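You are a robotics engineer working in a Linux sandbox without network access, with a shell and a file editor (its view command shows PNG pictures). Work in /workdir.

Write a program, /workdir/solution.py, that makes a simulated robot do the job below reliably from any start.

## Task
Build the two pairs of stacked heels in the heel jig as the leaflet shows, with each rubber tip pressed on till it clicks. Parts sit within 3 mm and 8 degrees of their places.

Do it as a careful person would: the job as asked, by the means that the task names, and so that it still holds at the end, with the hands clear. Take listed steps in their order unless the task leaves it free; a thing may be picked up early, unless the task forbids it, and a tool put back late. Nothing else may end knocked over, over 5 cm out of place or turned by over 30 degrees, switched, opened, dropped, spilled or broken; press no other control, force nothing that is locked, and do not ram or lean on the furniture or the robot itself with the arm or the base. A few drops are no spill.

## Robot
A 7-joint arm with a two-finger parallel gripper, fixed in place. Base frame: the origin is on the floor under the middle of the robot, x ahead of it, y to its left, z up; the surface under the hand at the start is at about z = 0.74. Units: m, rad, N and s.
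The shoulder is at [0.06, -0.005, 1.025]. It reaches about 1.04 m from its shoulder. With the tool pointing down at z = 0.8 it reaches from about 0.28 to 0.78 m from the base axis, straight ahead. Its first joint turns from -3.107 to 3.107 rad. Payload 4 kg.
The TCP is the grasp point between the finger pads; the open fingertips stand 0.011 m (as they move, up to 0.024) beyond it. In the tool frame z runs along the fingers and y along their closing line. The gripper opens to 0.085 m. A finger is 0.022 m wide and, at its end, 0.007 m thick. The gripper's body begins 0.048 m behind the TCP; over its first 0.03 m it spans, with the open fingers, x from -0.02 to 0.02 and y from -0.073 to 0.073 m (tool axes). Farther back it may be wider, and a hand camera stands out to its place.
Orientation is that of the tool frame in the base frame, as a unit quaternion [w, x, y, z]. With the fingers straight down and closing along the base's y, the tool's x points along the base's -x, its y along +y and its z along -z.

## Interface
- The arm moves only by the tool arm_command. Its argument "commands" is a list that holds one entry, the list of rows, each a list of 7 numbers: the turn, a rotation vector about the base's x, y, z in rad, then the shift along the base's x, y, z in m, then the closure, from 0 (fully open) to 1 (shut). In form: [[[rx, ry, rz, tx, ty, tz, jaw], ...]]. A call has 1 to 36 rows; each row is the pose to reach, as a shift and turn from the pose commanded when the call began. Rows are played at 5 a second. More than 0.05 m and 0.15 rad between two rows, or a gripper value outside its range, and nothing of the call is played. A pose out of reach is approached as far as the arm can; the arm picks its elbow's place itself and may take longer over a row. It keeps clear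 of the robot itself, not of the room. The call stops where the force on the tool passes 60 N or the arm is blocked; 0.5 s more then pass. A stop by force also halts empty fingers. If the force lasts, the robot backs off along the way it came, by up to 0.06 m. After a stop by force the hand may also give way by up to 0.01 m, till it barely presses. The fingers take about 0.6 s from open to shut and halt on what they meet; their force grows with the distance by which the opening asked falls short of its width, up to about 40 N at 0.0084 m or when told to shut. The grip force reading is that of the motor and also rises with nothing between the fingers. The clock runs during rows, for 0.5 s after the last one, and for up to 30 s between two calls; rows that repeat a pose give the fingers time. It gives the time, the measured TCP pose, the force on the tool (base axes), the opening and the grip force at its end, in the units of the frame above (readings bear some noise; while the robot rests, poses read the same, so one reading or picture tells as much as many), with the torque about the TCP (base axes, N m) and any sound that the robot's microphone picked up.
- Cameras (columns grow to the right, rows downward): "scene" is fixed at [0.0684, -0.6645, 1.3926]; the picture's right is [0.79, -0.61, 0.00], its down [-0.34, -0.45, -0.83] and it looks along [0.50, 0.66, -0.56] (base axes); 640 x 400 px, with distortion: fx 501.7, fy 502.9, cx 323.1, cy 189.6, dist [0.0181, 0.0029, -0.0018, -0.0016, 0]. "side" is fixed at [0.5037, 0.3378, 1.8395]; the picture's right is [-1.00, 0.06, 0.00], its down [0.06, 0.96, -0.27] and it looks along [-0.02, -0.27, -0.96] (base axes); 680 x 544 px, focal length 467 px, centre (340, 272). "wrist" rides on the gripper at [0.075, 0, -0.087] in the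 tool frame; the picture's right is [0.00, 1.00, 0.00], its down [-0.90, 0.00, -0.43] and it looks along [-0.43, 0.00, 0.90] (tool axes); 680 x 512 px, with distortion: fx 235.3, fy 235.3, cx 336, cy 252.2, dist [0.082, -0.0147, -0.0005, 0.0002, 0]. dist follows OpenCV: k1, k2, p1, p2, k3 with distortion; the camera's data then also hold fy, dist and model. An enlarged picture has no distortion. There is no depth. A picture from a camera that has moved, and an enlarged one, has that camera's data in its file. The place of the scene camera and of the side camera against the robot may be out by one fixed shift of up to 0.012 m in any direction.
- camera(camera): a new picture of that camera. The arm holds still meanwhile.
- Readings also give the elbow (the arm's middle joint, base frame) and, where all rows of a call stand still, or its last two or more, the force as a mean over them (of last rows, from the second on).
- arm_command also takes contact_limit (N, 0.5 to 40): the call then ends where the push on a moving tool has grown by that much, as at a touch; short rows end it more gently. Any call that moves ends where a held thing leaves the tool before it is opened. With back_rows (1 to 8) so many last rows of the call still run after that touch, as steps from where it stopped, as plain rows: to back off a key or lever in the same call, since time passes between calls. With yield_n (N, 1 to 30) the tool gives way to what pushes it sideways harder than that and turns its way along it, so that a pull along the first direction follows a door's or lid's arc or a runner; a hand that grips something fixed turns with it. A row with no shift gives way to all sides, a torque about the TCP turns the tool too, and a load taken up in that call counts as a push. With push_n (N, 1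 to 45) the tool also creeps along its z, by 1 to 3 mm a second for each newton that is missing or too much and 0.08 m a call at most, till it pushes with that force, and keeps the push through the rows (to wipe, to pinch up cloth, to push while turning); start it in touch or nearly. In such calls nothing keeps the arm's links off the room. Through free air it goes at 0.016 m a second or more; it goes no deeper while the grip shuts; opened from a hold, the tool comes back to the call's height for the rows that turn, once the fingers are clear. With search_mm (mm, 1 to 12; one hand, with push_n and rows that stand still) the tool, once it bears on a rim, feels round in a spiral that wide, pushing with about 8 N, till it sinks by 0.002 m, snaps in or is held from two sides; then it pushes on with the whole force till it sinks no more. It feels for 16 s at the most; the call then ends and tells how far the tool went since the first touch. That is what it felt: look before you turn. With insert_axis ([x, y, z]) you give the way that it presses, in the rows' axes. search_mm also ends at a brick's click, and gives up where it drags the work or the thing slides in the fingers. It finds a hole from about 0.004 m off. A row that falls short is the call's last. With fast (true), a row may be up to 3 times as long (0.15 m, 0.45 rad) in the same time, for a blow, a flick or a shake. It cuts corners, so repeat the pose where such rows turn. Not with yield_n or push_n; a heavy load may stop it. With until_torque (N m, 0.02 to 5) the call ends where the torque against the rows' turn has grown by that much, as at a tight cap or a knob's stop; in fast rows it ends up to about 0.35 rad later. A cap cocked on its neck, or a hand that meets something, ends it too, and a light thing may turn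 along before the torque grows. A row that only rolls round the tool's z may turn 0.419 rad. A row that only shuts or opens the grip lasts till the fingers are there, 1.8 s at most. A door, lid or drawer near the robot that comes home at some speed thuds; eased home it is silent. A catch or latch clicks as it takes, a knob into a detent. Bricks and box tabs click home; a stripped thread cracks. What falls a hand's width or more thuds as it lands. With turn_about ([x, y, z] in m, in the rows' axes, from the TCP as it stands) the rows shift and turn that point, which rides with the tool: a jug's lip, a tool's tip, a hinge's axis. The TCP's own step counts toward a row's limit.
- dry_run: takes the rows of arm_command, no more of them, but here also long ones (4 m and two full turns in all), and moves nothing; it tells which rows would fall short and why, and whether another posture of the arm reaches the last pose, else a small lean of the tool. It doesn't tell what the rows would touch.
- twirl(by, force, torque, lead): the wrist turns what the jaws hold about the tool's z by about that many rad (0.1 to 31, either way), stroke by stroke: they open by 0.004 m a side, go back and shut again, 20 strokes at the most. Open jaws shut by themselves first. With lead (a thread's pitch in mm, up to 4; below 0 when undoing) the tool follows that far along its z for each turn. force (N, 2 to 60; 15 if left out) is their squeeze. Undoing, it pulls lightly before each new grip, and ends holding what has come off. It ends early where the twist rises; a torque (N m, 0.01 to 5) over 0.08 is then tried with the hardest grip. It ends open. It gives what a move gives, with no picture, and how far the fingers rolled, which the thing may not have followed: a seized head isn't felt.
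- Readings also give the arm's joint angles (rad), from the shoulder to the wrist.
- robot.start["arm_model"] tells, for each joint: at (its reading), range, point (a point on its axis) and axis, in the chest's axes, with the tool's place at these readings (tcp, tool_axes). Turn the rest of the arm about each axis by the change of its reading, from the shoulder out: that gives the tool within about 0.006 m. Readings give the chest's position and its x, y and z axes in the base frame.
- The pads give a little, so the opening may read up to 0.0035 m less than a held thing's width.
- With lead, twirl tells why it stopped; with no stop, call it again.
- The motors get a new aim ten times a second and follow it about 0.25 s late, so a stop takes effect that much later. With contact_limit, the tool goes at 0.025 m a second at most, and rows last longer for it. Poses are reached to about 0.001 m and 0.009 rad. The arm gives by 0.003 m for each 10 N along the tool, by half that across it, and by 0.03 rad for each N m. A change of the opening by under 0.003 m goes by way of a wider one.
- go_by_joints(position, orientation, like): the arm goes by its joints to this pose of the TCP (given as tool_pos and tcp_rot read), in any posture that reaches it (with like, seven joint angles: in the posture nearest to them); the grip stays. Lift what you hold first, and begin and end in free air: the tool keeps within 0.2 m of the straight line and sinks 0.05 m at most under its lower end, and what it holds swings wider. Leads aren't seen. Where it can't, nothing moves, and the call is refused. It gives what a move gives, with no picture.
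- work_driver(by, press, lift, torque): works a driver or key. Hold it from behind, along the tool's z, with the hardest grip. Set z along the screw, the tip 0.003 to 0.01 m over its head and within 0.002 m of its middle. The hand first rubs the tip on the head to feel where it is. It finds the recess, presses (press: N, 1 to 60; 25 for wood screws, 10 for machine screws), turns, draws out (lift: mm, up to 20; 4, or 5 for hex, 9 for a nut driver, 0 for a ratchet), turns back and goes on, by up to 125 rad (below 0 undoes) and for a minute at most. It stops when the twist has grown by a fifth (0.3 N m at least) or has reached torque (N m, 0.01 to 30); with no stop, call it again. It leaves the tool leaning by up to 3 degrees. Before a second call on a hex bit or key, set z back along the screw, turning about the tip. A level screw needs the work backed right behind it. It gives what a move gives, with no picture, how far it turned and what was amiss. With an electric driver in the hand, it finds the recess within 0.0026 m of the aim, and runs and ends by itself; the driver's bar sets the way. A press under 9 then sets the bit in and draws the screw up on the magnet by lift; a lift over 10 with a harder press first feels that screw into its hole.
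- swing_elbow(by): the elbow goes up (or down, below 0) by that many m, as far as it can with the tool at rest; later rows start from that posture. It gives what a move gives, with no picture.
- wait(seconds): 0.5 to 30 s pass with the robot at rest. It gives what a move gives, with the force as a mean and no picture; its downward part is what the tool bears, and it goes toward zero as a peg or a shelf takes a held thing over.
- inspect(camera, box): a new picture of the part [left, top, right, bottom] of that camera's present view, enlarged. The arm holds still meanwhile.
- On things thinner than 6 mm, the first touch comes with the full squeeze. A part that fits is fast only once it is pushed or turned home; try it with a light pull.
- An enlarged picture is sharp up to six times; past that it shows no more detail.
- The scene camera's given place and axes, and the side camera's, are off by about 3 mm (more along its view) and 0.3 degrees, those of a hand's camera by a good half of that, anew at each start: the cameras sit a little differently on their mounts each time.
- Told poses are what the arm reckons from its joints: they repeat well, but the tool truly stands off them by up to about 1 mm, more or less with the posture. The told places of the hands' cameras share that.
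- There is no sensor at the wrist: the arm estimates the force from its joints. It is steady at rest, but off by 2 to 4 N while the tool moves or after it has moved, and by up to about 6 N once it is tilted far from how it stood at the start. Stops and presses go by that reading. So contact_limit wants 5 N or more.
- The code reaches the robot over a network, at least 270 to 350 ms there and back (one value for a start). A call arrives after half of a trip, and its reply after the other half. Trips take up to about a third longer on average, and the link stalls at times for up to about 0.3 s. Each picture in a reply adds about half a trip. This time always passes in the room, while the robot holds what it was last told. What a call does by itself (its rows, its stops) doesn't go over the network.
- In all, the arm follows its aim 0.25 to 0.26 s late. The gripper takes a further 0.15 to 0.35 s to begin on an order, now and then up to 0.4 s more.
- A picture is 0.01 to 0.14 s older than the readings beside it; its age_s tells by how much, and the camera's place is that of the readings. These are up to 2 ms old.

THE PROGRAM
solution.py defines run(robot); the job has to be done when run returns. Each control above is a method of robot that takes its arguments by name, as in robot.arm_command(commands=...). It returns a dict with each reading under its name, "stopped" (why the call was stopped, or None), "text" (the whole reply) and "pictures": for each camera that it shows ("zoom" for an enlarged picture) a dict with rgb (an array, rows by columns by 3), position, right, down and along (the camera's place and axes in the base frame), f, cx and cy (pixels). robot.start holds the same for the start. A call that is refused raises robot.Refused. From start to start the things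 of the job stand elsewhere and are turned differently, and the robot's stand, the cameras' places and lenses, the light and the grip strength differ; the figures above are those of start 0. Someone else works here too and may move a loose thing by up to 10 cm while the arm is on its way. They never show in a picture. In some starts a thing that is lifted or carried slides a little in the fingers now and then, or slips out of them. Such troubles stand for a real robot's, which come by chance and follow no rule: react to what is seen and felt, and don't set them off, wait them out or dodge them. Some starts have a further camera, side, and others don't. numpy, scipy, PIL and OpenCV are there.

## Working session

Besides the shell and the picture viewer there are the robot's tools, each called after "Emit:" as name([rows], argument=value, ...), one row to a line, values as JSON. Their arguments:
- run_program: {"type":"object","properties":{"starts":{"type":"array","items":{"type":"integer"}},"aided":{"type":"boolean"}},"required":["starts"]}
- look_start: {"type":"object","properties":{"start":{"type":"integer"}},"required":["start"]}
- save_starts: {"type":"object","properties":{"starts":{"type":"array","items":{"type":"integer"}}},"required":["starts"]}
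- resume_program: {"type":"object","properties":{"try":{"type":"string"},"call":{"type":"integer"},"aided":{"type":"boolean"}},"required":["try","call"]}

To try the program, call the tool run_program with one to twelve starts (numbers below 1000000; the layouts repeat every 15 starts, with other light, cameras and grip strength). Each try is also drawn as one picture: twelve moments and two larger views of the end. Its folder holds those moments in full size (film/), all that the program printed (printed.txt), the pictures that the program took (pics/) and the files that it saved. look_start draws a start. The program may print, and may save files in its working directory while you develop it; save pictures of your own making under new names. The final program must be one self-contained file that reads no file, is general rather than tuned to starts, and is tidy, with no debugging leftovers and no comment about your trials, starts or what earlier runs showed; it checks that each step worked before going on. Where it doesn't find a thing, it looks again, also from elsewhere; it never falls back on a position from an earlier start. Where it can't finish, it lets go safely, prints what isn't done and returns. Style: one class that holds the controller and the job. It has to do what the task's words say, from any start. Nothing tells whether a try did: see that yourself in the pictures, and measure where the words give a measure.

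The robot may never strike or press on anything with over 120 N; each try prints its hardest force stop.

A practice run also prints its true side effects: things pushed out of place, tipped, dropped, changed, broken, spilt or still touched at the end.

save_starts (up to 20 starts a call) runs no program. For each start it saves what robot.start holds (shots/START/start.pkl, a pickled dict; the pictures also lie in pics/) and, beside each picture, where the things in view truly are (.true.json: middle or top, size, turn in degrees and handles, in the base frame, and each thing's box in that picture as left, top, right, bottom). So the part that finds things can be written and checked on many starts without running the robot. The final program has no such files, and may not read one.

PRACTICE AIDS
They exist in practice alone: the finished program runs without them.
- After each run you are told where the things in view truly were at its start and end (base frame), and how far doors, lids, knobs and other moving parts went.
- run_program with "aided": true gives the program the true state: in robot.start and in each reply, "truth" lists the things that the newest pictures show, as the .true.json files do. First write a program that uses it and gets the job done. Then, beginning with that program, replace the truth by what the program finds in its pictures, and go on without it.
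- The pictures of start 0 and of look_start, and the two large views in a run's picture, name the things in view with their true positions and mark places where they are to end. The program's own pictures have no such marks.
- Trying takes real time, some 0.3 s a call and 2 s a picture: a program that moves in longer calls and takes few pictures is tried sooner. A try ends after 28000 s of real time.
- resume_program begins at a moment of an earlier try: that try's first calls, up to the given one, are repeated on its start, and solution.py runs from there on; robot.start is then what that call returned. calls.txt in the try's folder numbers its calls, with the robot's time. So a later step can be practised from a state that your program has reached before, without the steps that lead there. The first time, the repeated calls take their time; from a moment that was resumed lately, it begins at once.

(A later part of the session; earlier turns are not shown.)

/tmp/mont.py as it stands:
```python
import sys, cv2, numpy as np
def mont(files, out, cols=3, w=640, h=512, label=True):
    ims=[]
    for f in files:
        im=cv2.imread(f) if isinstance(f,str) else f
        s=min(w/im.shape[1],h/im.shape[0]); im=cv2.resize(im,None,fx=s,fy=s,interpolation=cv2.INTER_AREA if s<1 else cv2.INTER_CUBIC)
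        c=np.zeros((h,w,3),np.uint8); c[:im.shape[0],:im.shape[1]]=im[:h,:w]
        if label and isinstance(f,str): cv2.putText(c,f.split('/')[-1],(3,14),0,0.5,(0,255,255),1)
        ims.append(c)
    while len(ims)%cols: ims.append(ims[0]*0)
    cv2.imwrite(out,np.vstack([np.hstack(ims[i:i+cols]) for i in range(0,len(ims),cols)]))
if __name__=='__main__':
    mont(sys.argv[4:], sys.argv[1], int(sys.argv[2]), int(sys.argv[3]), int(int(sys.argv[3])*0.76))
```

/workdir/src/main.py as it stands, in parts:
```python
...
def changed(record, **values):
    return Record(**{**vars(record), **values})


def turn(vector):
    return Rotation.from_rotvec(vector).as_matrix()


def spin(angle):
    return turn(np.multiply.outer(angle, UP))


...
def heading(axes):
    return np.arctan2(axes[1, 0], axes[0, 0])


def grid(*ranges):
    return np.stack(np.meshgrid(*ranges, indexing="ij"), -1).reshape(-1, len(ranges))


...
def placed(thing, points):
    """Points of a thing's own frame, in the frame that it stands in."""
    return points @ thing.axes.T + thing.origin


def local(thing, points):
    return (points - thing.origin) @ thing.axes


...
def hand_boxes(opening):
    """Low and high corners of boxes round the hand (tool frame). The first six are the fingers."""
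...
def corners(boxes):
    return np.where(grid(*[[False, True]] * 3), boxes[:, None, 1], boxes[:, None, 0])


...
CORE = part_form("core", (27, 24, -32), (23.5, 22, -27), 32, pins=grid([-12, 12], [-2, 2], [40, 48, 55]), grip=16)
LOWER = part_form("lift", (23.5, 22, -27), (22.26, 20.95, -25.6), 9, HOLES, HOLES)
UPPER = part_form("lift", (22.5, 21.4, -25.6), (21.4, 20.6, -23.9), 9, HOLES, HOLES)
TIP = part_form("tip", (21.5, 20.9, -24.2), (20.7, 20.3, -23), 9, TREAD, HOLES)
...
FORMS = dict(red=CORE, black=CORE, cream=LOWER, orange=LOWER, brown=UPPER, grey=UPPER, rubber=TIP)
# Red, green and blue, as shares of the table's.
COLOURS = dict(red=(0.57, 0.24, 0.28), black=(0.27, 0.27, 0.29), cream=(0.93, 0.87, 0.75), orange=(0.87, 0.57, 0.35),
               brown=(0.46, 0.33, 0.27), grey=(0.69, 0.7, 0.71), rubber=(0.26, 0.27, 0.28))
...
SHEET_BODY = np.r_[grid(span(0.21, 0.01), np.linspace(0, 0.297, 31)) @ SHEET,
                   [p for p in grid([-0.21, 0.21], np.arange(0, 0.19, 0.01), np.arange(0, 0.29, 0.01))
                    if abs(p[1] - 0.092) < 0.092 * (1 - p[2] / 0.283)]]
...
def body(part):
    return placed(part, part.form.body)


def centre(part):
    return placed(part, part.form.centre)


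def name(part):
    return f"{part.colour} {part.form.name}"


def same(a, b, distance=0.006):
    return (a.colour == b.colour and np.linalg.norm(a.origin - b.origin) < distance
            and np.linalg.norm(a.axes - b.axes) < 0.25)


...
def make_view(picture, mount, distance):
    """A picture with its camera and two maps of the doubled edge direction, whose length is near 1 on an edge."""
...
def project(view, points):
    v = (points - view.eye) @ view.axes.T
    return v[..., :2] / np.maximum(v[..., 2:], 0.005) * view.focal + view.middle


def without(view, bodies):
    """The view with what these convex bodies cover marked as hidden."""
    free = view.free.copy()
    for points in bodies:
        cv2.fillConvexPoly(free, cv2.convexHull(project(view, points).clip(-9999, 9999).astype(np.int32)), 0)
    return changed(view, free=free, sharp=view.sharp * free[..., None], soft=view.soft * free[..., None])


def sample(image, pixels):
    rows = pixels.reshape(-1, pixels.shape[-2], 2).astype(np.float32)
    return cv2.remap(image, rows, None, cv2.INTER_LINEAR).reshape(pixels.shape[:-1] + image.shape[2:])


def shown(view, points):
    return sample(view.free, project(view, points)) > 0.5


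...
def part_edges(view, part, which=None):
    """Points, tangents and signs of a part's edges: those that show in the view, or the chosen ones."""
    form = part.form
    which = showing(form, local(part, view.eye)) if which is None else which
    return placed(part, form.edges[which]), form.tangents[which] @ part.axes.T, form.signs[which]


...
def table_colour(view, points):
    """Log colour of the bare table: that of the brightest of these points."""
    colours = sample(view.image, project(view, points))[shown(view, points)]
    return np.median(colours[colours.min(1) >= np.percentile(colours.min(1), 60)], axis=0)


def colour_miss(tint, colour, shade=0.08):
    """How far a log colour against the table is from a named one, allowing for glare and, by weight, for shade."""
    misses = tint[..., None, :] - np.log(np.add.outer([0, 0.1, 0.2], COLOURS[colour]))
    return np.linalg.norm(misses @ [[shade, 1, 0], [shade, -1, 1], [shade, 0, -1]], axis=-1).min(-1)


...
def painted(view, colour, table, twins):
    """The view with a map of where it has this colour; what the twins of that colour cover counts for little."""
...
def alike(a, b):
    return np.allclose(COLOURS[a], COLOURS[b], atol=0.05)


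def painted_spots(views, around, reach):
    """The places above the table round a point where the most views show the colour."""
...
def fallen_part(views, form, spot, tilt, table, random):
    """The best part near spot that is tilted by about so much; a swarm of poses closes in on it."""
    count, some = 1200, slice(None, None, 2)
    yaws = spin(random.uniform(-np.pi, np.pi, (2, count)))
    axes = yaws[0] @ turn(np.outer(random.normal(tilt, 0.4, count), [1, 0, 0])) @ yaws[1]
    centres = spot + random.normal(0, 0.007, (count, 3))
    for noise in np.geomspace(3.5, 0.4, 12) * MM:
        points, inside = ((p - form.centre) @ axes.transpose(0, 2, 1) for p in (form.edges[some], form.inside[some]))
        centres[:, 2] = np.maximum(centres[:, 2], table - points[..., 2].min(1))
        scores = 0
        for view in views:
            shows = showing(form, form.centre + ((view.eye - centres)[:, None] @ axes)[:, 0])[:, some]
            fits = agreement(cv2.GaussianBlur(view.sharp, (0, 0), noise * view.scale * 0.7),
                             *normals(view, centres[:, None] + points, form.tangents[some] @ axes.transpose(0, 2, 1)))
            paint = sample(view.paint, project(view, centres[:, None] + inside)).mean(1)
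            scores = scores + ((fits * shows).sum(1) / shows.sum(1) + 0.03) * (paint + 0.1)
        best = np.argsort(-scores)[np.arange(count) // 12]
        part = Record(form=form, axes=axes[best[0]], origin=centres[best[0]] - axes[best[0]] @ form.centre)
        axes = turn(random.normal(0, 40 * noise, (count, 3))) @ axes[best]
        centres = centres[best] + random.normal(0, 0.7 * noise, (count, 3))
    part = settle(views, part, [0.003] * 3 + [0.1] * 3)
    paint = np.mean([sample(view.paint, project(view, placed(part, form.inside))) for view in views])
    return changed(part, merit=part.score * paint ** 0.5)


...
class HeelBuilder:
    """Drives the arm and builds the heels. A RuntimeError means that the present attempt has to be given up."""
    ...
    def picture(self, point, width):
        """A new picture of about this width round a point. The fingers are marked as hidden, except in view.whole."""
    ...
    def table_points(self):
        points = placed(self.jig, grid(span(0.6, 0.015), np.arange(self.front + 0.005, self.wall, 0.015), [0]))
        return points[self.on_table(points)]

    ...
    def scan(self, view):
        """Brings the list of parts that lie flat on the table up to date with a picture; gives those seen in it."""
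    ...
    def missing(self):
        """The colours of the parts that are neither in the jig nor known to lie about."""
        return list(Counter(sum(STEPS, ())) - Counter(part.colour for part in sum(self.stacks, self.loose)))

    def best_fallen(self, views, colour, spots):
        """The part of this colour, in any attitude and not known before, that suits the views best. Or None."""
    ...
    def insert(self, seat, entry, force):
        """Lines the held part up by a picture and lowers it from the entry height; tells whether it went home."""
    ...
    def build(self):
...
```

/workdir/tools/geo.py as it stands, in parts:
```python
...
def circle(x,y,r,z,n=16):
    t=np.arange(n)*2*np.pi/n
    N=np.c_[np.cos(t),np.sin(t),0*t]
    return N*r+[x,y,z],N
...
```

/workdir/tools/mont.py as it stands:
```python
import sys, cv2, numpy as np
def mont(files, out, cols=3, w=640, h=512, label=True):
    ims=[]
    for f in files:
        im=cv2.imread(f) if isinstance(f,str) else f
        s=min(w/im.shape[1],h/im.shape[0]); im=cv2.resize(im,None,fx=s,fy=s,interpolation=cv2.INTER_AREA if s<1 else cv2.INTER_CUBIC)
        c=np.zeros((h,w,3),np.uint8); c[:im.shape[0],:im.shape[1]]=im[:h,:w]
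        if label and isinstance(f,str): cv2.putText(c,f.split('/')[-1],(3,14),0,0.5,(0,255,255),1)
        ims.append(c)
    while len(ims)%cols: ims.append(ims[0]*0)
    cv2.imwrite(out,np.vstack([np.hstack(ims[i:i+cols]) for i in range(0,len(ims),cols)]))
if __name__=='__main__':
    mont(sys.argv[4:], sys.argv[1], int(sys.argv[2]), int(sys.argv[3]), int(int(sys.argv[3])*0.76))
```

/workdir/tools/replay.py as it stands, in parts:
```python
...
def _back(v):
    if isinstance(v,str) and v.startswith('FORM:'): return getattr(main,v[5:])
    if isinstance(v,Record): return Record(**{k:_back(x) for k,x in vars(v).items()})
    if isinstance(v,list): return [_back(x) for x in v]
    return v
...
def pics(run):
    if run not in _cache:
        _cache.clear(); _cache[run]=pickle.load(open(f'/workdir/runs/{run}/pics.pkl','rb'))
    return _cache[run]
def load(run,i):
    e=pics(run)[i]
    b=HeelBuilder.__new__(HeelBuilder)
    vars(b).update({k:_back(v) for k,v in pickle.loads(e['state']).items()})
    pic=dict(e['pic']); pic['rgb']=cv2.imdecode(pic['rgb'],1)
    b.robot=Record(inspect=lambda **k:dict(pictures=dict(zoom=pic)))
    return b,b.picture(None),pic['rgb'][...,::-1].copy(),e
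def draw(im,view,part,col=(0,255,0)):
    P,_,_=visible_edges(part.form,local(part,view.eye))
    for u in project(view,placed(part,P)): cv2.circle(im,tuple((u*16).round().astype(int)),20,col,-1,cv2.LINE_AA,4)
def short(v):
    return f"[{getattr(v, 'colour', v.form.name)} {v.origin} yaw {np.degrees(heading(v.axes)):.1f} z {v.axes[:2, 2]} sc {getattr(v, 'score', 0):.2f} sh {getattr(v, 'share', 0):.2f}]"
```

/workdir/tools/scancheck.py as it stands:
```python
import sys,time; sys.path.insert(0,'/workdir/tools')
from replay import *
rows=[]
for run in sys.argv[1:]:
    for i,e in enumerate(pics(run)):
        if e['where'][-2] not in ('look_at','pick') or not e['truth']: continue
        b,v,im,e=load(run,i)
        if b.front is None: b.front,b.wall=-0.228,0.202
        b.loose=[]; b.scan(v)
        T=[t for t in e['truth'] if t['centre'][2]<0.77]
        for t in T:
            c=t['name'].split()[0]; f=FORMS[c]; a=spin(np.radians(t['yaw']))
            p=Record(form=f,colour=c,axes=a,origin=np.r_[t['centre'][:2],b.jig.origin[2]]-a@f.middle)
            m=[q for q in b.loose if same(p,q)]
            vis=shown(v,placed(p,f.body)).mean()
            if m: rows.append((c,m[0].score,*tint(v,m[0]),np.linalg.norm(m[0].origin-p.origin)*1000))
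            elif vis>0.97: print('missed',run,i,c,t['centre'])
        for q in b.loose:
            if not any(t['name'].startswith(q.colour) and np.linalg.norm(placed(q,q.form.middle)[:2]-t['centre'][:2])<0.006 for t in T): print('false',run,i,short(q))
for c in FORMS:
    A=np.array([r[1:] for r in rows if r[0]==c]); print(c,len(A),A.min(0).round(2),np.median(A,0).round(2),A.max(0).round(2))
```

```bash
cd /workdir && cat > src/dev.py <<'E'


# ======== development tail ========
import pickle, time, traceback, functools
DROPS = 0.0
_log = open('log.txt', 'w')
np.set_printoptions(precision=4, suppress=True, linewidth=200)
def say(*a):
    _log.write(' '.join(map(str, a)) + '\n'); _log.flush()
_print = print
_said = []
def print(*a):
    say('PRINT', *a); _said.append(' '.join(map(str, a)))
_pics = []
class _Spy:
    def __init__(s, robot):
        s.r = robot; s.start = robot.start; s.Refused = robot.Refused; s.n = 0; s.t = 0; s.job = None; s.args = None
        s.rng = np.random.default_rng(int(robot.start['pictures']['wrist']['rgb'].sum())); s.armed = False; s.drops = 0
    def drop(s, kw):
        j = s.job; rows = kw['commands'][0]
        P = np.array([j.tool.origin + r[3:6] for r in rows]); x, y, z = local(j.jig, P).T
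        others = np.array([p.origin[:2] for p in j.loose] + [[0, 0]])
        w = 0.15 + 4 * ((abs(x) < 0.21) & (y > -0.07)) + 2 * (np.linalg.norm(P[:, None, :2] - others, axis=2).min(1) < 0.04)
        w[:3] = 0
        if len(rows) < 5 or (len(rows) == 23 and s.rng.random() < 0.6): return None
        i = max(s.rng.choice(len(rows), p=w / w.sum()) - 1, 1)
        rows = [r[:6] + [1.0 if k < i else 0.1] for k, r in enumerate((rows + [rows[-1]] * 3)[:i + 3])]
        r = s.r.arm_command(commands=[rows]); s.armed = False; s.drops += 1
        say('DROP', name(j.held), 'near', P[min(i + 1, len(P) - 1)], 'jig frame', local(j.jig, P[min(i + 1, len(P) - 1)]))
        r = s.r.arm_command(commands=[[[0, 0, 0, 0, 0, 0.01, 0.1]] * 2]); r['stopped'] = 'the held thing left the tool (simulated)'
        return r
    def __getattr__(s, name):
        def call(**kw):
            r = s.drop(kw) if s.armed and name == 'arm_command' and s.job.held and len(kw) == 1 else None
            r = r or getattr(s.r, name)(**kw); s.n += 1
            s.t = r.get('clock', s.t)
            if name == 'inspect':
                pic = dict(r['pictures']['zoom']); pic['rgb'] = cv2.imencode('.jpg', pic['rgb'], [cv2.IMWRITE_JPEG_QUALITY, 97])[1]
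                j = s.job
                _pics.append(dict(n=s.n, pic=pic, truth=r.get('truth'), args=s.args, where=[f.name for f in traceback.extract_stack() if f.name not in ('g', 'call', 'picture', '<genexpr>')][-4:],
                                  state=pickle.dumps({k: _plain(v) for k, v in vars(j).items() if k != 'robot'})))
                say(f'#{s.n} t={s.t:.1f} picture {len(_pics)-1}')
            elif 'tool_pos' in r:
                c = kw.get('commands')
                say(f'#{s.n} t={s.t:.1f}', name, (len(c[0]), np.round(c[0][-1], 4).tolist()) if c else '', {k: v for k, v in kw.items() if k != 'commands' and c}, 'p', r['tool_pos'], 'F', r['force'],
                    'w', r['grip_width'], r['grip_force'], 'q', np.round(r['joint angles'], 2).tolist(), ('HEARD ' + str(r['heard'])) if r.get('heard') else '', ('STOP ' + r['stopped']) if r['stopped'] else '')
            return r
        return call
def _plain(v):
    if isinstance(v, Record):
        if hasattr(v, 'foot'): return 'FORM:' + [k for k, f in dict(CORE=CORE, LOWER=LOWER, UPPER=UPPER, TIP=TIP).items() if f is v][0]
        return Record(**{k: _plain(x) for k, x in vars(v).items() if k not in ('image', 'sharp', 'soft', 'free')})
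    if isinstance(v, list): return [_plain(x) for x in v]
    return v
def _short(v):
    if isinstance(v, Record):
        if hasattr(v, 'part'): return f'grasp[{_short(v.part)} ang {np.degrees(v.angle):.0f} tilt {np.degrees(v.tilt):.0f} m {v.margin} w {v.width:.4f} pose {v.pose}]'
        if hasattr(v, 'origin'):
            return f"[{getattr(v, 'colour', '')} {v.origin} yaw {np.degrees(heading(v.axes)):.1f} z {v.axes[:, 2].round(3)} sc {getattr(v, 'score', 0):.2f} sh {getattr(v, 'share', 0):.2f} me {getattr(v, 'merit', 0):.2f}]"
        return 'rec'
    if isinstance(v, list): return f'list{len(v)}'
    return str(v).replace('\n', '')
def _wrap(name, after=None, before=None):
    if not hasattr(HeelBuilder, name): return
    f = getattr(HeelBuilder, name)
    def g(self, *a, **k):
        if before: before(self, *a)
        else: say('>>', name, *map(_short, a))
        t = time.process_time()
        r = f(self, *a, **k)
        if after: say('<<', name, f'cpu {time.process_time() - t:.1f}', after(self, r))
        return r
    setattr(HeelBuilder, name, g)
_wrap('picture', None, lambda s, *a: setattr(s.robot, 'args', a))
_wrap('fit', None, lambda s, *a: setattr(s.robot, 'armed', s.setbacks < 2 and s.robot.rng.random() < DROPS))
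_wrap('insert', None, lambda s, *a: setattr(s.robot, 'armed', False))
_wrap('find_jig', lambda s, r: (_short(s.jig), _short(s.leaflet)))
_wrap('calibrate', lambda s, r: (_short(s.jig), s.mount * 1000))
_wrap('survey', lambda s, r: f'front {s.front} wall {s.wall} n {len(s.loose)}\n   ' + '\n   '.join(map(_short, s.loose)))
_wrap('scan', lambda s, r: (len(s.loose), s.missing()))
_wrap('pick', lambda s, r: _short(s.held))
_wrap('check_hold', lambda s, r: _short(s.held))
for _n in ('fit', 'set_aside', 'seek', 'find_fallen', 'best_fallen', 'take_in', 'confirm', 'back_off'): _wrap(_n, lambda s, r: _short(r))
_fr = fit_rims
def fit_rims(views, start, spread, reaches):
    x, share = _fr(views, start, spread, reaches); say('   rims', (x - start)[:4] * 1000, round(share, 2)); return x, share
def run(robot):
    spy = _Spy(robot)
    job = spy.job = HeelBuilder(spy)
    try:
        job.build()
    except Exception:
        say(traceback.format_exc()); _print('CRASH', traceback.format_exc()[-70:])
    finally:
        say('END t', spy.t, 'calls', spy.n)
        _print('stacks', [len(s) for s in job.stacks], 'drops', spy.drops, 'setbacks', len(_said))
        pickle.dump(_pics, open('pics.pkl', 'wb'))
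E
cat > tools/build.sh <<'E'
cd /workdir
if [ "$1" = final ]; then cp src/main.py solution.py; else cat src/main.py src/dev.py | sed "s/^DROPS = 0.0/DROPS = ${1:-0.0}/" > solution.py; fi
python3 -m py_compile solution.py && wc -l solution.py
E
python3 - <<'E'
s=open('/workdir/tools/replay.py').read()
s=s[:s.index('def load(')]+'''def load(run,i):
    e=pics(run)[i]
    b=HeelBuilder.__new__(HeelBuilder)
    vars(b).update({k:_back(v) for k,v in pickle.loads(e['state']).items()})
    pic=dict(e['pic']); pic['rgb']=cv2.imdecode(pic['rgb'],1)
    b.robot=Record(inspect=lambda **k:dict(pictures=dict(zoom=pic)))
    if 'args' in e: v=b.picture(*e['args'])
    else:
        w=make_view(pic,b.mount,1.15*(pic['position'][2]-0.74))
        v=changed(without(w,placed(b.tool,corners(hand_boxes(b.opening)[:6]))),whole=w)
    return b,v,pic['rgb'][...,::-1].copy(),e
def draw(im,view,part,col=(0,255,0)):
    for u in project(view,part_edges(view,part)[0]): cv2.circle(im,tuple((u*16).round().astype(int)),20,col,-1,cv2.LINE_AA,4)
def short(v):
    return f"[{getattr(v, 'colour', v.form.name)} {centre(v)} yaw {np.degrees(heading(v.axes)):.1f} z {v.axes[:, 2].round(2)} sc {getattr(v, 'score', 0):.2f} sh {getattr(v, 'share', 0):.2f} me {getattr(v, 'merit', 0):.2f}]"
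def true_part(t,z):
    c=t['name'].split()[0]; f=FORMS[c]; a=spin(np.radians(t['yaw']))
    return Record(form=f,colour=c,axes=a,origin=np.r_[t['centre'][:2],z]-a@(f.centre*[1,1,0]))
'''
open('/workdir/tools/replay.py','w').write(s)
open('/workdir/tools/scancheck.py','w').write('''import sys,time; sys.path.insert(0,'/workdir/tools')
from replay import *
rows=[]
def margins(view,part):
    inside = placed(part, part.form.inside)
    around = placed(part, np.r_[part.form.foot * 1.4, part.form.foot * 1.9])
    tint = np.median(sample(view.image, project(view, inside))[shown(view, inside)], 0) - table_colour(view, around)
    m={c:colour_miss(tint,c) for c in FORMS if FORMS[c].name==part.form.name}; own=m.pop(part.colour)
    return own,min(m.values(),default=1)-own,*np.exp(tint)
for run in sys.argv[1:]:
    for i,e in enumerate(pics(run)):
        if not set(e['where'][-2:])&{'look_at','pick','confirm'} or not e['truth']: continue
        b,v,im,e=load(run,i)
        if b.front is None: b.front,b.wall=-0.228,0.202
        b.loose=[]; b.scan(v)
        T=[t for t in e['truth'] if t['centre'][2]<0.77]
        for t in T:
            p=true_part(t,b.jig.origin[2])
            m=[q for q in b.loose if same(p,q)]
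            vis=shown(without(v,[placed(b.leaflet,SHEET_BODY)]),body(p)).mean()
            if m:
                rows.append((p.colour,m[0].score,np.linalg.norm(m[0].origin-p.origin)*1000,*margins(v,m[0])))
                if rows[-1][4]<0.03: print('close call',run,i,rows[-1][0],np.array(rows[-1][1:]))
            elif vis>0.97: print('missed',run,i,p.colour,t['centre'])
        for q in b.loose:
            if not any(t['name'].startswith(q.colour) and np.linalg.norm(centre(q)[:2]-t['centre'][:2])<0.006 for t in T): print('false',run,i,short(q))
for c in FORMS:
    A=np.array([r[1:] for r in rows if r[0]==c]); print(c,len(A),A.min(0)[:4].round(2),np.median(A,0).round(2),A.max(0)[:4].round(2))
''')
E
export OMP_NUM_THREADS=1; (python3 tools/scancheck.py 009_start{0,2,5,6,7} 008_start1 > /tmp/a.txt 2>&1 &  python3 tools/scancheck.py 009_start{8,9,10,11,12,13} > /tmp/b.txt 2>&1; wait); cat /tmp/a.txt /tmp/b.txt
```

```text
false 009_start6 28 [rubber [ 0.4289 -0.1235  0.7444] yaw 102.9 z [-0. -0.  1.] sc 0.73 sh 0.33 me 0.00]
red 38 [0.69 0.18 0.02 0.38] [0.86 0.87 0.07 0.7  0.69 0.3  0.34] [0.92 1.93 0.11 0.84]
black 38 [0.64 0.29 0.01 0.51] [0.86 0.8  0.04 0.56 0.32 0.33 0.35] [0.94 2.91 0.08 0.58]
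cream 46 [0.56 0.22 0.   0.13] [0.8  0.92 0.02 0.16 1.01 0.94 0.81] [0.91 2.12 0.04 0.18]
orange 40 [0.62 0.13 0.   0.15] [0.94 0.77 0.04 0.26 0.88 0.58 0.36] [0.96 3.13 0.09 0.32]
brown 53 [0.59 0.15 0.01 0.16] [0.93 0.78 0.04 0.21 0.51 0.37 0.32] [0.98 2.58 0.07 0.23]
grey 44 [0.55 0.14 0.   0.14] [0.84 0.97 0.02 0.16 0.7  0.7  0.72] [0.93 2.41 0.07 0.18]
rubber 91 [0.63 0.11 0.02 0.91] [0.9  0.81 0.04 0.96 0.29 0.3  0.31] [0.94 4.51 0.09 0.98]
red 39 [0.62 0.07 0.02 0.29] [0.83 0.76 0.06 0.69 0.7  0.31 0.35] [0.95 2.14 0.14 0.86]
black 38 [0.6  0.16 0.01 0.5 ] [0.82 0.82 0.04 0.56 0.3  0.31 0.33] [0.95 1.8  0.06 0.58]
cream 47 [0.6  0.1  0.01 0.13] [0.78 1.01 0.02 0.16 0.99 0.92 0.8 ] [0.88 1.65 0.04 0.18]
orange 40 [0.89 0.1  0.01 0.16] [0.94 0.92 0.05 0.24 0.88 0.59 0.36] [0.97 1.9  0.08 0.32]
brown 38 [0.82 0.17 0.01 0.15] [0.92 0.79 0.04 0.21 0.52 0.38 0.33] [0.98 1.64 0.08 0.23]
grey 45 [0.6  0.17 0.01 0.15] [0.84 0.74 0.02 0.17 0.7  0.71 0.73] [0.91 1.95 0.07 0.18]
rubber 79 [0.59 0.1  0.01 0.93] [0.9  0.8  0.04 0.96 0.3  0.3  0.32] [0.94 5.77 0.07 0.99]
```

```bash
cd /workdir && sed -i 's/cream=(0.93, 0.87, 0.75), orange=(0.87, 0.57, 0.35)/cream=(0.97, 0.9, 0.78), orange=(0.87, 0.57, 0.35)/' src/main.py && sh tools/build.sh 0.35
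```

```text
1212 solution.py
```

Emit:
run_program(starts=[4,10,14,1,3,8], aided=true)

```text
start 4: the program ran to its end; ended at 296 s after 139 calls; force stops 0; side effects: none; picture: runs/010_start4/film.png
truly, at the start (base frame, m): red heel core middle [0.706, 0.222, 0.767], turned -159.0 degrees; cream heel lift middle [0.647, 0.335, 0.744], turned 126.0 degrees; brown heel lift middle [0.386, -0.161, 0.744], turned -44.0 degrees; red heel core middle [0.676, -0.363, 0.767], turned -111.0 degrees; cream heel lift middle [0.465, -0.251, 0.744], turned -100.0 degrees; brown heel lift middle [0.444, -0.013, 0.744], turned 7.0 degrees; black heel core middle [0.55, -0.352, 0.767], turned -78.0 degrees; orange heel lift middle [0.614, 0.201, 0.744], turned -151.0 degrees; grey heel lift middle [0.551, -0.459, 0.744], turned -46.0 degrees; black heel core middle [0.496, 0.247, 0.767], turned 32.0 degrees; orange heel lift middle [0.449, -0.334, 0.744], turned 3.0 degrees; grey heel lift middle [0.549, 0.406, 0.744], turned 88.0 degrees; rubber heel tip middle [0.441, 0.161, 0.744], turned 84.0 degrees; rubber heel tip middle [0.595, -0.264, 0.744], turned -64.0 degrees; rubber heel tip middle [0.481, -0.113, 0.744], turned 53.0 degrees; rubber heel tip middle [0.47, 0.089, 0.744], turned -38.0 degrees
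truly, at the end (base frame, m): red heel core middle [0.58, 0.087, 0.779], turned -90.0 degrees; cream heel lift middle [0.647, 0.335, 0.744], turned 126.0 degrees; brown heel lift middle [0.386, -0.161, 0.744], turned -44.0 degrees; red heel core middle [0.58, 0.002, 0.779], turned -90.0 degrees; cream heel lift middle [0.5, 0.003, 0.744], turned -88.0 degrees; brown heel lift middle [0.444, -0.013, 0.744], turned 7.0 degrees; black heel core middle [0.58, -0.166, 0.779], turned -90.0 degrees; orange heel lift middle [0.582, -0.082, 0.788], turned -90.0 degrees; grey heel lift middle [0.551, -0.459, 0.744], turned -46.0 degrees; black heel core middle [0.58, -0.082, 0.779], turned -90.0 degrees; orange heel lift middle [0.449, -0.334, 0.744], turned 3.0 degrees; grey heel lift middle [0.549, 0.406, 0.744], turned 88.0 degrees; rubber heel tip middle [0.441, 0.161, 0.744], turned 84.0 degrees; rubber heel tip middle [0.595, -0.264, 0.744], turned -64.0 degrees; rubber heel tip middle [0.481, -0.113, 0.744], turned 53.0 degrees; rubber heel tip middle [0.47, 0.089, 0.744], turned -38.0 degrees
CRASH or: Expected `rot_vec` to have shape (3,) or (N, 3), got (2, 1200, 3)

stacks [1, 1, 2, 1] drops 1 setbacks 1

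start 10: the program ran to its end; ended at 164 s after 74 calls; force stops 0; side effects: none; picture: runs/010_start10/film.png
truly, at the start (base frame, m): red heel core middle [0.63, 0.346, 0.767], turned 81.0 degrees; cream heel lift middle [0.782, 0.31, 0.744], turned -105.0 degrees; brown heel lift middle [0.696, -0.399, 0.744], turned 128.0 degrees; red heel core middle [0.45, -0.195, 0.767], turned -9.0 degrees; cream heel lift middle [0.452, -0.306, 0.744], turned -64.0 degrees; brown heel lift middle [0.56, 0.163, 0.744], turned -175.0 degrees; black heel core middle [0.711, -0.25, 0.767], turned 5.0 degrees; orange heel lift middle [0.484, 0.163, 0.744], turned -114.0 degrees; grey heel lift middle [0.529, -0.113, 0.744], turned 39.0 degrees; black heel core middle [0.579, 0.242, 0.767], turned -160.0 degrees; orange heel lift middle [0.562, -0.32, 0.744], turned -49.0 degrees; grey heel lift middle [0.504, 0.345, 0.744], turned -21.0 degrees; rubber heel tip middle [0.542, 0.425, 0.744], turned 178.0 degrees; rubber heel tip middle [0.459, 0.074, 0.744], turned 30.0 degrees; rubber heel tip middle [0.473, 0.254, 0.744], turned 101.0 degrees; rubber heel tip middle [0.506, -0.024, 0.744], turned 22.0 degrees
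truly, at the end (base frame, m): red heel core middle [0.63, 0.137, 0.779], turned -90.0 degrees; cream heel lift middle [0.782, 0.31, 0.744], turned -105.0 degrees; brown heel lift middle [0.696, -0.399, 0.744], turned 128.0 degrees; red heel core middle [0.63, 0.053, 0.779], turned -90.0 degrees; cream heel lift middle [0.452, -0.306, 0.744], turned -64.0 degrees; brown heel lift middle [0.56, 0.163, 0.744], turned -175.0 degrees; black heel core middle [0.711, -0.25, 0.767], turned 5.0 degrees; orange heel lift middle [0.484, 0.163, 0.744], turned -114.0 degrees; grey heel lift middle [0.529, -0.113, 0.744], turned 39.0 degrees; black heel core middle [0.63, -0.032, 0.779], turned -90.0 degrees; orange heel lift middle [0.562, -0.32, 0.744], turned -49.0 degrees; grey heel lift middle [0.504, 0.345, 0.744], turned -21.0 degrees; rubber heel tip middle [0.542, 0.425, 0.744], turned 178.0 degrees; rubber heel tip middle [0.459, 0.074, 0.744], turned 30.0 degrees; rubber heel tip middle [0.473, 0.254, 0.744], turned 101.0 degrees; rubber heel tip middle [0.506, -0.024, 0.744], turned 22.0 degrees
CRASH or: Expected `rot_vec` to have shape (3,) or (N, 3), got (2, 1200, 3)

stacks [0, 1, 1, 0] drops 1 setbacks 1

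start 14: the program ran to its end; ended at 154 s after 68 calls; force stops 0; side effects: none; picture: runs/010_start14/film.png
truly, at the start (base frame, m): red heel core middle [0.43, 0.19, 0.767], turned 47.0 degrees; cream heel lift middle [0.496, 0.283, 0.744], turned 90.0 degrees; brown heel lift middle [0.615, -0.277, 0.744], turned -162.0 degrees; red heel core middle [0.476, -0.242, 0.767], turned 28.0 degrees; cream heel lift middle [0.43, -0.364, 0.744], turned 40.0 degrees; brown heel lift middle [0.523, 0.196, 0.744], turned -143.0 degrees; black heel core middle [0.518, -0.347, 0.767], turned 166.0 degrees; orange heel lift middle [0.466, 0.066, 0.744], turned 109.0 degrees; grey heel lift middle [0.396, -0.1, 0.744], turned 136.0 degrees; black heel core middle [0.427, 0.394, 0.767], turned -139.0 degrees; orange heel lift middle [0.72, -0.306, 0.744], turned -112.0 degrees; grey heel lift middle [0.623, 0.173, 0.744], turned -47.0 degrees; rubber heel tip middle [0.624, 0.282, 0.744], turned -88.0 degrees; rubber heel tip middle [0.477, -0.147, 0.744], turned 156.0 degrees; rubber heel tip middle [0.478, -0.036, 0.744], turned -11.0 degrees; rubber heel tip middle [0.396, -0.019, 0.744], turned -154.0 degrees
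truly, at the end (base frame, m): red heel core middle [0.582, 0.087, 0.783], turned -94.0 degrees; cream heel lift middle [0.496, 0.283, 0.744], turned 90.0 degrees; brown heel lift middle [0.615, -0.277, 0.744], turned -162.0 degrees; red heel core middle [0.58, 0.002, 0.779], turned -90.0 degrees; cream heel lift middle [0.43, -0.364, 0.744], turned 40.0 degrees; brown heel lift middle [0.523, 0.196, 0.744], turned -143.0 degrees; black heel core middle [0.518, -0.347, 0.767], turned 166.0 degrees; orange heel lift middle [0.466, 0.066, 0.744], turned 109.0 degrees; grey heel lift middle [0.396, -0.1, 0.744], turned 136.0 degrees; black heel core middle [0.427, 0.394, 0.767], turned -139.0 degrees; orange heel lift middle [0.72, -0.306, 0.744], turned -112.0 degrees; grey heel lift middle [0.623, 0.173, 0.744], turned -47.0 degrees; rubber heel tip middle [0.624, 0.282, 0.744], turned -88.0 degrees; rubber heel tip middle [0.477, -0.147, 0.744], turned 156.0 degrees; rubber heel tip middle [0.478, -0.036, 0.744], turned -11.0 degrees; rubber heel tip middle [0.396, -0.019, 0.744], turned -154.0 degrees
CRASH or: Expected `rot_vec` to have shape (3,) or (N, 3), got (2, 1200, 3)

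stacks [0, 1, 0, 0] drops 1 setbacks 2

start 1: the program ran to its end; ended at 220 s after 101 calls; force stops 0; side effects: none; picture: runs/010_start1/film.png
truly, at the start (base frame, m): red heel core middle [0.603, 0.311, 0.767], turned -84.0 degrees; cream heel lift middle [0.447, 0.27, 0.744], turned -136.0 degrees; brown heel lift middle [0.502, -0.162, 0.744], turned -2.0 degrees; red heel core middle [0.539, -0.247, 0.767], turned 87.0 degrees; cream heel lift middle [0.523, -0.382, 0.744], turned 180.0 degrees; brown heel lift middle [0.597, 0.398, 0.744], turned 55.0 degrees; black heel core middle [0.649, -0.256, 0.767], turned -55.0 degrees; orange heel lift middle [0.426, 0.473, 0.744], turned 162.0 degrees; grey heel lift middle [0.447, -0.32, 0.744], turned -5.0 degrees; black heel core middle [0.718, 0.403, 0.767], turned 131.0 degrees; orange heel lift middle [0.465, -0.074, 0.744], turned -73.0 degrees; grey heel lift middle [0.503, 0.351, 0.744], turned -89.0 degrees; rubber heel tip middle [0.519, 0.52, 0.744], turned -12.0 degrees; rubber heel tip middle [0.386, -0.07, 0.744], turned -51.0 degrees; rubber heel tip middle [0.436, 0.177, 0.744], turned -71.0 degrees; rubber heel tip middle [0.415, 0.01, 0.744], turned -124.0 degrees
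truly, at the end (base frame, m): red heel core middle [0.579, 0.186, 0.779], turned -90.0 degrees; cream heel lift middle [0.447, 0.27, 0.744], turned -136.0 degrees; brown heel lift middle [0.502, -0.162, 0.744], turned -2.0 degrees; red heel core middle [0.58, 0.102, 0.779], turned -90.0 degrees; cream heel lift middle [0.523, -0.382, 0.744], turned 180.0 degrees; brown heel lift middle [0.597, 0.398, 0.744], turned 55.0 degrees; black heel core middle [0.58, -0.066, 0.779], turned -90.0 degrees; orange heel lift middle [0.426, 0.473, 0.744], turned 162.0 degrees; grey heel lift middle [0.447, -0.32, 0.744], turned -5.0 degrees; black heel core middle [0.51, 0.018, 0.767], turned -89.0 degrees; orange heel lift middle [0.465, -0.074, 0.744], turned -73.0 degrees; grey heel lift middle [0.503, 0.351, 0.744], turned -89.0 degrees; rubber heel tip middle [0.519, 0.52, 0.744], turned -12.0 degrees; rubber heel tip middle [0.386, -0.07, 0.744], turned -51.0 degrees; rubber heel tip middle [0.436, 0.177, 0.744], turned -71.0 degrees; rubber heel tip middle [0.415, 0.01, 0.744], turned -124.0 degrees
CRASH or: Expected `rot_vec` to have shape (3,) or (N, 3), got (2, 1200, 3)

stacks [1, 1, 0, 1] drops 1 setbacks 1

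start 3: the program ran to its end; ended at 244 s after 112 calls; force stops 0; side effects: none; picture: runs/010_start3/film.png
truly, at the start (base frame, m): red heel core middle [0.641, 0.392, 0.767], turned -9.0 degrees; cream heel lift middle [0.546, 0.352, 0.744], turned 114.0 degrees; brown heel lift middle [0.428, 0.07, 0.744], turned 23.0 degrees; red heel core middle [0.542, -0.252, 0.767], turned 108.0 degrees; cream heel lift middle [0.437, -0.142, 0.744], turned 107.0 degrees; brown heel lift middle [0.4, 0.54, 0.744], turned -5.0 degrees; black heel core middle [0.664, -0.179, 0.767], turned 153.0 degrees; orange heel lift middle [0.454, 0.361, 0.744], turned 6.0 degrees; grey heel lift middle [0.378, -0.288, 0.744], turned 117.0 degrees; black heel core middle [0.555, 0.44, 0.767], turned -100.0 degrees; orange heel lift middle [0.359, -0.129, 0.744], turned -75.0 degrees; grey heel lift middle [0.483, 0.563, 0.744], turned 86.0 degrees; rubber heel tip middle [0.386, 0.175, 0.744], turned 31.0 degrees; rubber heel tip middle [0.416, -0.025, 0.744], turned -110.0 degrees; rubber heel tip middle [0.454, 0.451, 0.744], turned 38.0 degrees; rubber heel tip middle [0.571, -0.173, 0.744], turned -178.0 degrees
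truly, at the end (base frame, m): red heel core middle [0.53, 0.236, 0.779], turned -91.0 degrees; cream heel lift middle [0.546, 0.352, 0.744], turned 114.0 degrees; brown heel lift middle [0.428, 0.07, 0.744], turned 23.0 degrees; red heel core middle [0.53, 0.153, 0.779], turned -90.0 degrees; cream heel lift middle [0.437, -0.142, 0.744], turned 107.0 degrees; brown heel lift middle [0.4, 0.54, 0.744], turned -5.0 degrees; black heel core middle [0.629, -0.209, 0.767], turned -16.0 degrees; orange heel lift middle [0.454, 0.361, 0.744], turned 6.0 degrees; grey heel lift middle [0.378, -0.288, 0.744], turned 117.0 degrees; black heel core middle [0.53, 0.068, 0.779], turned -90.0 degrees; orange heel lift middle [0.359, -0.129, 0.744], turned -75.0 degrees; grey heel lift middle [0.483, 0.563, 0.744], turned 86.0 degrees; rubber heel tip middle [0.386, 0.175, 0.744], turned 31.0 degrees; rubber heel tip middle [0.416, -0.025, 0.744], turned -110.0 degrees; rubber heel tip middle [0.454, 0.451, 0.744], turned 38.0 degrees; rubber heel tip middle [0.571, -0.173, 0.744], turned -178.0 degrees
CRASH or: Expected `rot_vec` to have shape (3,) or (N, 3), got (2, 1200, 3)

stacks [1, 1, 1, 0] drops 1 setbacks 1

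start 8: the program ran to its end; ended at 182 s after 85 calls; force stops 0; side effects: none; picture: runs/010_start8/film.png
truly, at the start (base frame, m): red heel core middle [0.556, 0.169, 0.767], turned 90.0 degrees; cream heel lift middle [0.665, 0.32, 0.744], turned -50.0 degrees; brown heel lift middle [0.56, -0.387, 0.744], turned -1.0 degrees; red heel core middle [0.571, -0.481, 0.767], turned -32.0 degrees; cream heel lift middle [0.671, -0.46, 0.744], turned 4.0 degrees; brown heel lift middle [0.48, 0.151, 0.744], turned -82.0 degrees; black heel core middle [0.664, -0.332, 0.767], turned 27.0 degrees; orange heel lift middle [0.616, 0.24, 0.744], turned -11.0 degrees; grey heel lift middle [0.433, -0.355, 0.744], turned -176.0 degrees; black heel core middle [0.695, 0.221, 0.767], turned -21.0 degrees; orange heel lift middle [0.44, -0.283, 0.744], turned -96.0 degrees; grey heel lift middle [0.52, 0.273, 0.744], turned -132.0 degrees; rubber heel tip middle [0.445, 0.063, 0.744], turned -109.0 degrees; rubber heel tip middle [0.466, -0.498, 0.744], turned -124.0 degrees; rubber heel tip middle [0.415, -0.075, 0.744], turned 125.0 degrees; rubber heel tip middle [0.482, -0.147, 0.744], turned -171.0 degrees
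truly, at the end (base frame, m): red heel core middle [0.58, 0.037, 0.779], turned -90.0 degrees; cream heel lift middle [0.665, 0.32, 0.744], turned -50.0 degrees; brown heel lift middle [0.56, -0.387, 0.744], turned -1.0 degrees; red heel core middle [0.58, -0.047, 0.779], turned -90.0 degrees; cream heel lift middle [0.671, -0.46, 0.744], turned 4.0 degrees; brown heel lift middle [0.48, 0.151, 0.744], turned -82.0 degrees; black heel core middle [0.58, -0.215, 0.779], turned -90.0 degrees; orange heel lift middle [0.616, 0.24, 0.744], turned -11.0 degrees; grey heel lift middle [0.433, -0.355, 0.744], turned -176.0 degrees; black heel core middle [0.695, 0.221, 0.767], turned -21.0 degrees; orange heel lift middle [0.44, -0.283, 0.744], turned -96.0 degrees; grey heel lift middle [0.52, 0.273, 0.744], turned -132.0 degrees; rubber heel tip middle [0.445, 0.063, 0.744], turned -109.0 degrees; rubber heel tip middle [0.466, -0.498, 0.744], turned -124.0 degrees; rubber heel tip middle [0.415, -0.075, 0.744], turned 125.0 degrees; rubber heel tip middle [0.482, -0.147, 0.744], turned -171.0 degrees
CRASH or: Expected `rot_vec` to have shape (3,) or (N, 3), got (2, 1200, 3)

stacks [1, 1, 0, 0] drops 1 setbacks 1
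```

```bash
cd /workdir && python3 - <<'E'
s=open('src/main.py').read()
s=s.replace('''    yaws = spin(random.uniform(-np.pi, np.pi, (2, count)))
    axes = yaws[0] @ turn(np.outer(random.normal(tilt, 0.4, count), [1, 0, 0])) @ yaws[1]
''','''    first, last = random.uniform(-np.pi, np.pi, (2, count))
    axes = spin(first) @ turn(np.outer(random.normal(tilt, 0.4, count), [1, 0, 0])) @ spin(last)
''')
open('src/main.py','w').write(s)
E
cat > tools/fallen.py <<'E'
import sys,time; sys.path.insert(0,'/workdir/tools')
from replay import *
def groups(run):
    G=[]; last=None
    for i,e in enumerate(pics(run)):
        if 'look_round' in e['where']:
            key=(tuple(e['args'][0].round(4)),e['args'][1])
            if key!=last: G.append([])
            G[-1].append(i); last=key
        else: last=None
    return G
def colour_at(run,n):
    c=None
    for l in open(f'/workdir/runs/{run}/log.txt'):
        if l.startswith('>> find_fallen'): c=l.split()[2]
        if l.startswith(f'#{n} '): return c
def prepare(run,g):
    views=[];ims=[]
    for i in g:
        b,v,im,e=load(run,i); views.append(v); ims.append(im)
    colour=colour_at(run,e['n'])
    twins=[p for p in sum(b.stacks,b.loose) if alike(p.colour,colour)]
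    views=[painted(without(v,[placed(b.leaflet,SHEET_BODY)]),colour,b.table_points(),twins) for v in views]
    known=sum(b.stacks,b.loose)
    T=[t for t in e['truth'] or [] if t['name'].startswith(colour) and not any(k.colour==colour and np.linalg.norm(centre(k)[:2]-t['centre'][:2])<0.005 for k in known)]
    return b,views,ims,e,colour,T
def crop(im,v,p,half=0.06):
    u=project(v,p); r=int(half*v.scale)
    return cv2.resize(cv2.getRectSubPix(im,(2*r,2*r),tuple(map(float,u))),(260,260),interpolation=cv2.INTER_CUBIC)
if __name__=='__main__':
    out=[]
    for a in sys.argv[2:]:
        run,*sel=a.split(':')
        for k,g in enumerate(groups(run)):
            if sel and str(k) not in sel: continue
            b,views,ims,e,colour,T=prepare(run,g); t=time.process_time()
            wide=e['args'][1]>0.3
            spots=painted_spots(views,e['args'][0],0.2) if wide else [e['args'][0]]*2
            p=b.best_fallen(views,colour,spots)
            rank=[int(np.argmin(np.linalg.norm(np.array(spots)-t_['centre'],axis=1))) for t_ in T]
            print(run,k,'wide' if wide else 'close',len(g),f'{time.process_time()-t:.0f}s',p and short(p),'| true',[(t_['centre'],t_['yaw'],t_['tilt']) for t_ in T],'rank',rank,[np.linalg.norm(spots[r]-t_['centre']).round(3) for r,t_ in zip(rank,T)],flush=True)
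            at=np.array(T[0]['centre']) if T else centre(p) if p else e['args'][0]
            row=[]
            for v,im in zip(views,ims):
                if p: draw(im,v,p)
                row.append(crop(im,v,at))
            row+=[row[0]*0]*(3-len(row))
            out+=row[::2]+[crop(cv2.cvtColor((views[0].paint*255).astype(np.uint8),cv2.COLOR_GRAY2BGR),views[0],at)]
    mont(out,sys.argv[1],6,260,260)
E
export OMP_NUM_THREADS=1; python3 tools/fallen.py /tmp/m.png 010_start{4,10,14,1,3,8}; grep -h 'DROP\|PRINT' runs/010_start*/log.txt | cut -c1-200
```

```text
010_start4 0 wide 3 12s [cream [0.5007 0.0021 0.7445] yaw -88.7 z [-0.  0.  1.] sc 0.80 sh 0.63 me 0.80] | true [([0.5, 0.003, 0.744], -88.0, 0)] rank [0] [np.float64(0.007)]
010_start10 0 wide 3 9s [red [0.6294 0.1362 0.7683] yaw -90.7 z [0.02 0.03 1.  ] sc 0.85 sh 0.70 me 0.84] | true [([0.63, 0.137, 0.779], -90.0, 0)] rank [0] [np.float64(0.015)]
010_start14 0 wide 3 10s [red [0.5833 0.0863 0.7719] yaw -94.0 z [-0.17  0.02  0.99] sc 0.88 sh 0.82 me 0.88] | true [([0.582, 0.087, 0.783], -94.0, 9)] rank [0] [np.float64(0.025)]
010_start1 0 wide 3 9s [black [0.5091 0.0182 0.7573] yaw -89.5 z [-0.  0.  1.] sc 0.86 sh 0.83 me 0.86] | true [([0.51, 0.018, 0.767], -89.0, 0)] rank [0] [np.float64(0.034)]
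010_start3 0 wide 3 10s [black [ 0.6291 -0.2094  0.7561] yaw -16.2 z [-0.02  0.02  1.  ] sc 0.78 sh 0.73 me 0.78] | true [([0.629, -0.209, 0.767], -16.0, 0)] rank [1] [np.float64(0.013)]
010_start8 0 wide 3 10s [black [ 0.5802 -0.2151  0.7619] yaw 89.5 z [ 0.01 -0.21 -0.98] sc 0.67 sh 0.52 me 0.67] | true [([0.58, -0.215, 0.779], -90.0, 0)] rank [0] [np.float64(0.04)]
DROP black core near [0.5264 0.0177 0.8077] jig frame [ 0.0424 -0.0568  0.0682]
PRINT Setback: the black core slipped out of the fingers
DROP red core near [0.6309 0.1366 0.8084] jig frame [-0.1265 -0.0028  0.0682]
PRINT Setback: the red core slipped out of the fingers
PRINT Setback: the red core is not where it was
DROP red core near [0.5809 0.0866 0.8073] jig frame [-0.1264 -0.0031  0.0674]
PRINT Setback: the red core slipped out of the fingers
DROP black core near [ 0.5949 -0.2203  0.8188] jig frame [0.3301 0.0609 0.0789]
PRINT Setback: the black core slipped out of the fingers
DROP cream lift near [0.5286 0.002  0.8418] jig frame [-0.0423 -0.0558  0.1019]
PRINT Setback: the cream lift slipped out of the fingers
DROP black core near [ 0.581  -0.2173  0.818 ] jig frame [ 0.1274 -0.0028  0.078 ]
PRINT Setback: the black core slipped out of the fingers
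```

View /tmp/m.png

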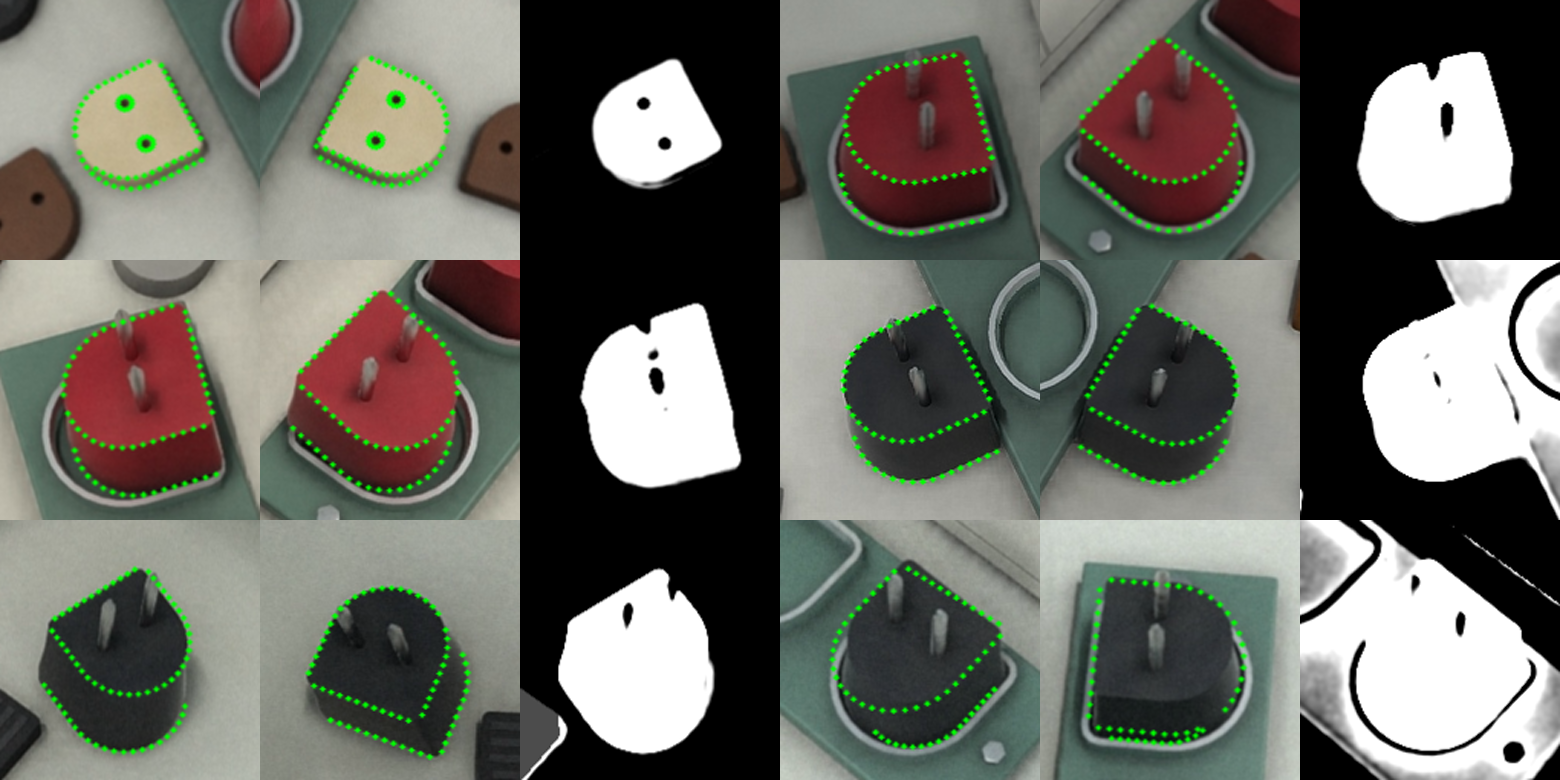

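```bash
cd /workdir && cat > /tmp/t9.py <<'E'
import sys; sys.path.insert(0,'/workdir/tools')
from fallen import *
for run in ['010_start4','010_start10','010_start14','010_start1','010_start3','010_start8']:
    b,views,ims,e,colour,T=prepare(run,groups(run)[0])
    P=placed(b.jig,grid(np.linspace(-.17,.17,40),[0.033,-0.041],[0.012]))
    for v in views[:2]:
        c=sample(v.image,project(v,P))[shown(v,P)]-table_colour(v,b.table_points())
        c=c[c@[-.5,1,-.5]>0.08]
        print(run,np.exp(np.percentile(c,[15,50,85],axis=0)).round(2).tolist())
E
python3 /tmp/t9.py
```

```text
010_start4 [[0.39, 0.48, 0.47], [0.43, 0.52, 0.5], [0.45, 0.55, 0.53]]
010_start4 [[0.25, 0.3, 0.29], [0.42, 0.5, 0.49], [0.47, 0.56, 0.55]]
010_start10 [[0.25, 0.3, 0.29], [0.45, 0.53, 0.52], [0.47, 0.56, 0.54]]
010_start10 [[0.23, 0.27, 0.26], [0.45, 0.54, 0.52], [0.52, 0.61, 0.58]]
010_start14 [[0.34, 0.4, 0.39], [0.44, 0.54, 0.52], [0.49, 0.59, 0.57]]
010_start14 [[0.31, 0.36, 0.35], [0.48, 0.57, 0.55], [0.55, 0.64, 0.62]]
010_start1 [[0.34, 0.41, 0.39], [0.43, 0.53, 0.51], [0.46, 0.56, 0.54]]
010_start1 [[0.23, 0.28, 0.27], [0.42, 0.51, 0.49], [0.45, 0.54, 0.52]]
010_start3 [[0.43, 0.53, 0.51], [0.46, 0.55, 0.53], [0.48, 0.6, 0.58]]
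010_start3 [[0.42, 0.51, 0.49], [0.48, 0.58, 0.55], [0.5, 0.61, 0.59]]
010_start8 [[0.42, 0.52, 0.5], [0.45, 0.55, 0.52], [0.47, 0.59, 0.57]]
010_start8 [[0.27, 0.32, 0.31], [0.4, 0.49, 0.48], [0.49, 0.58, 0.56]]
```

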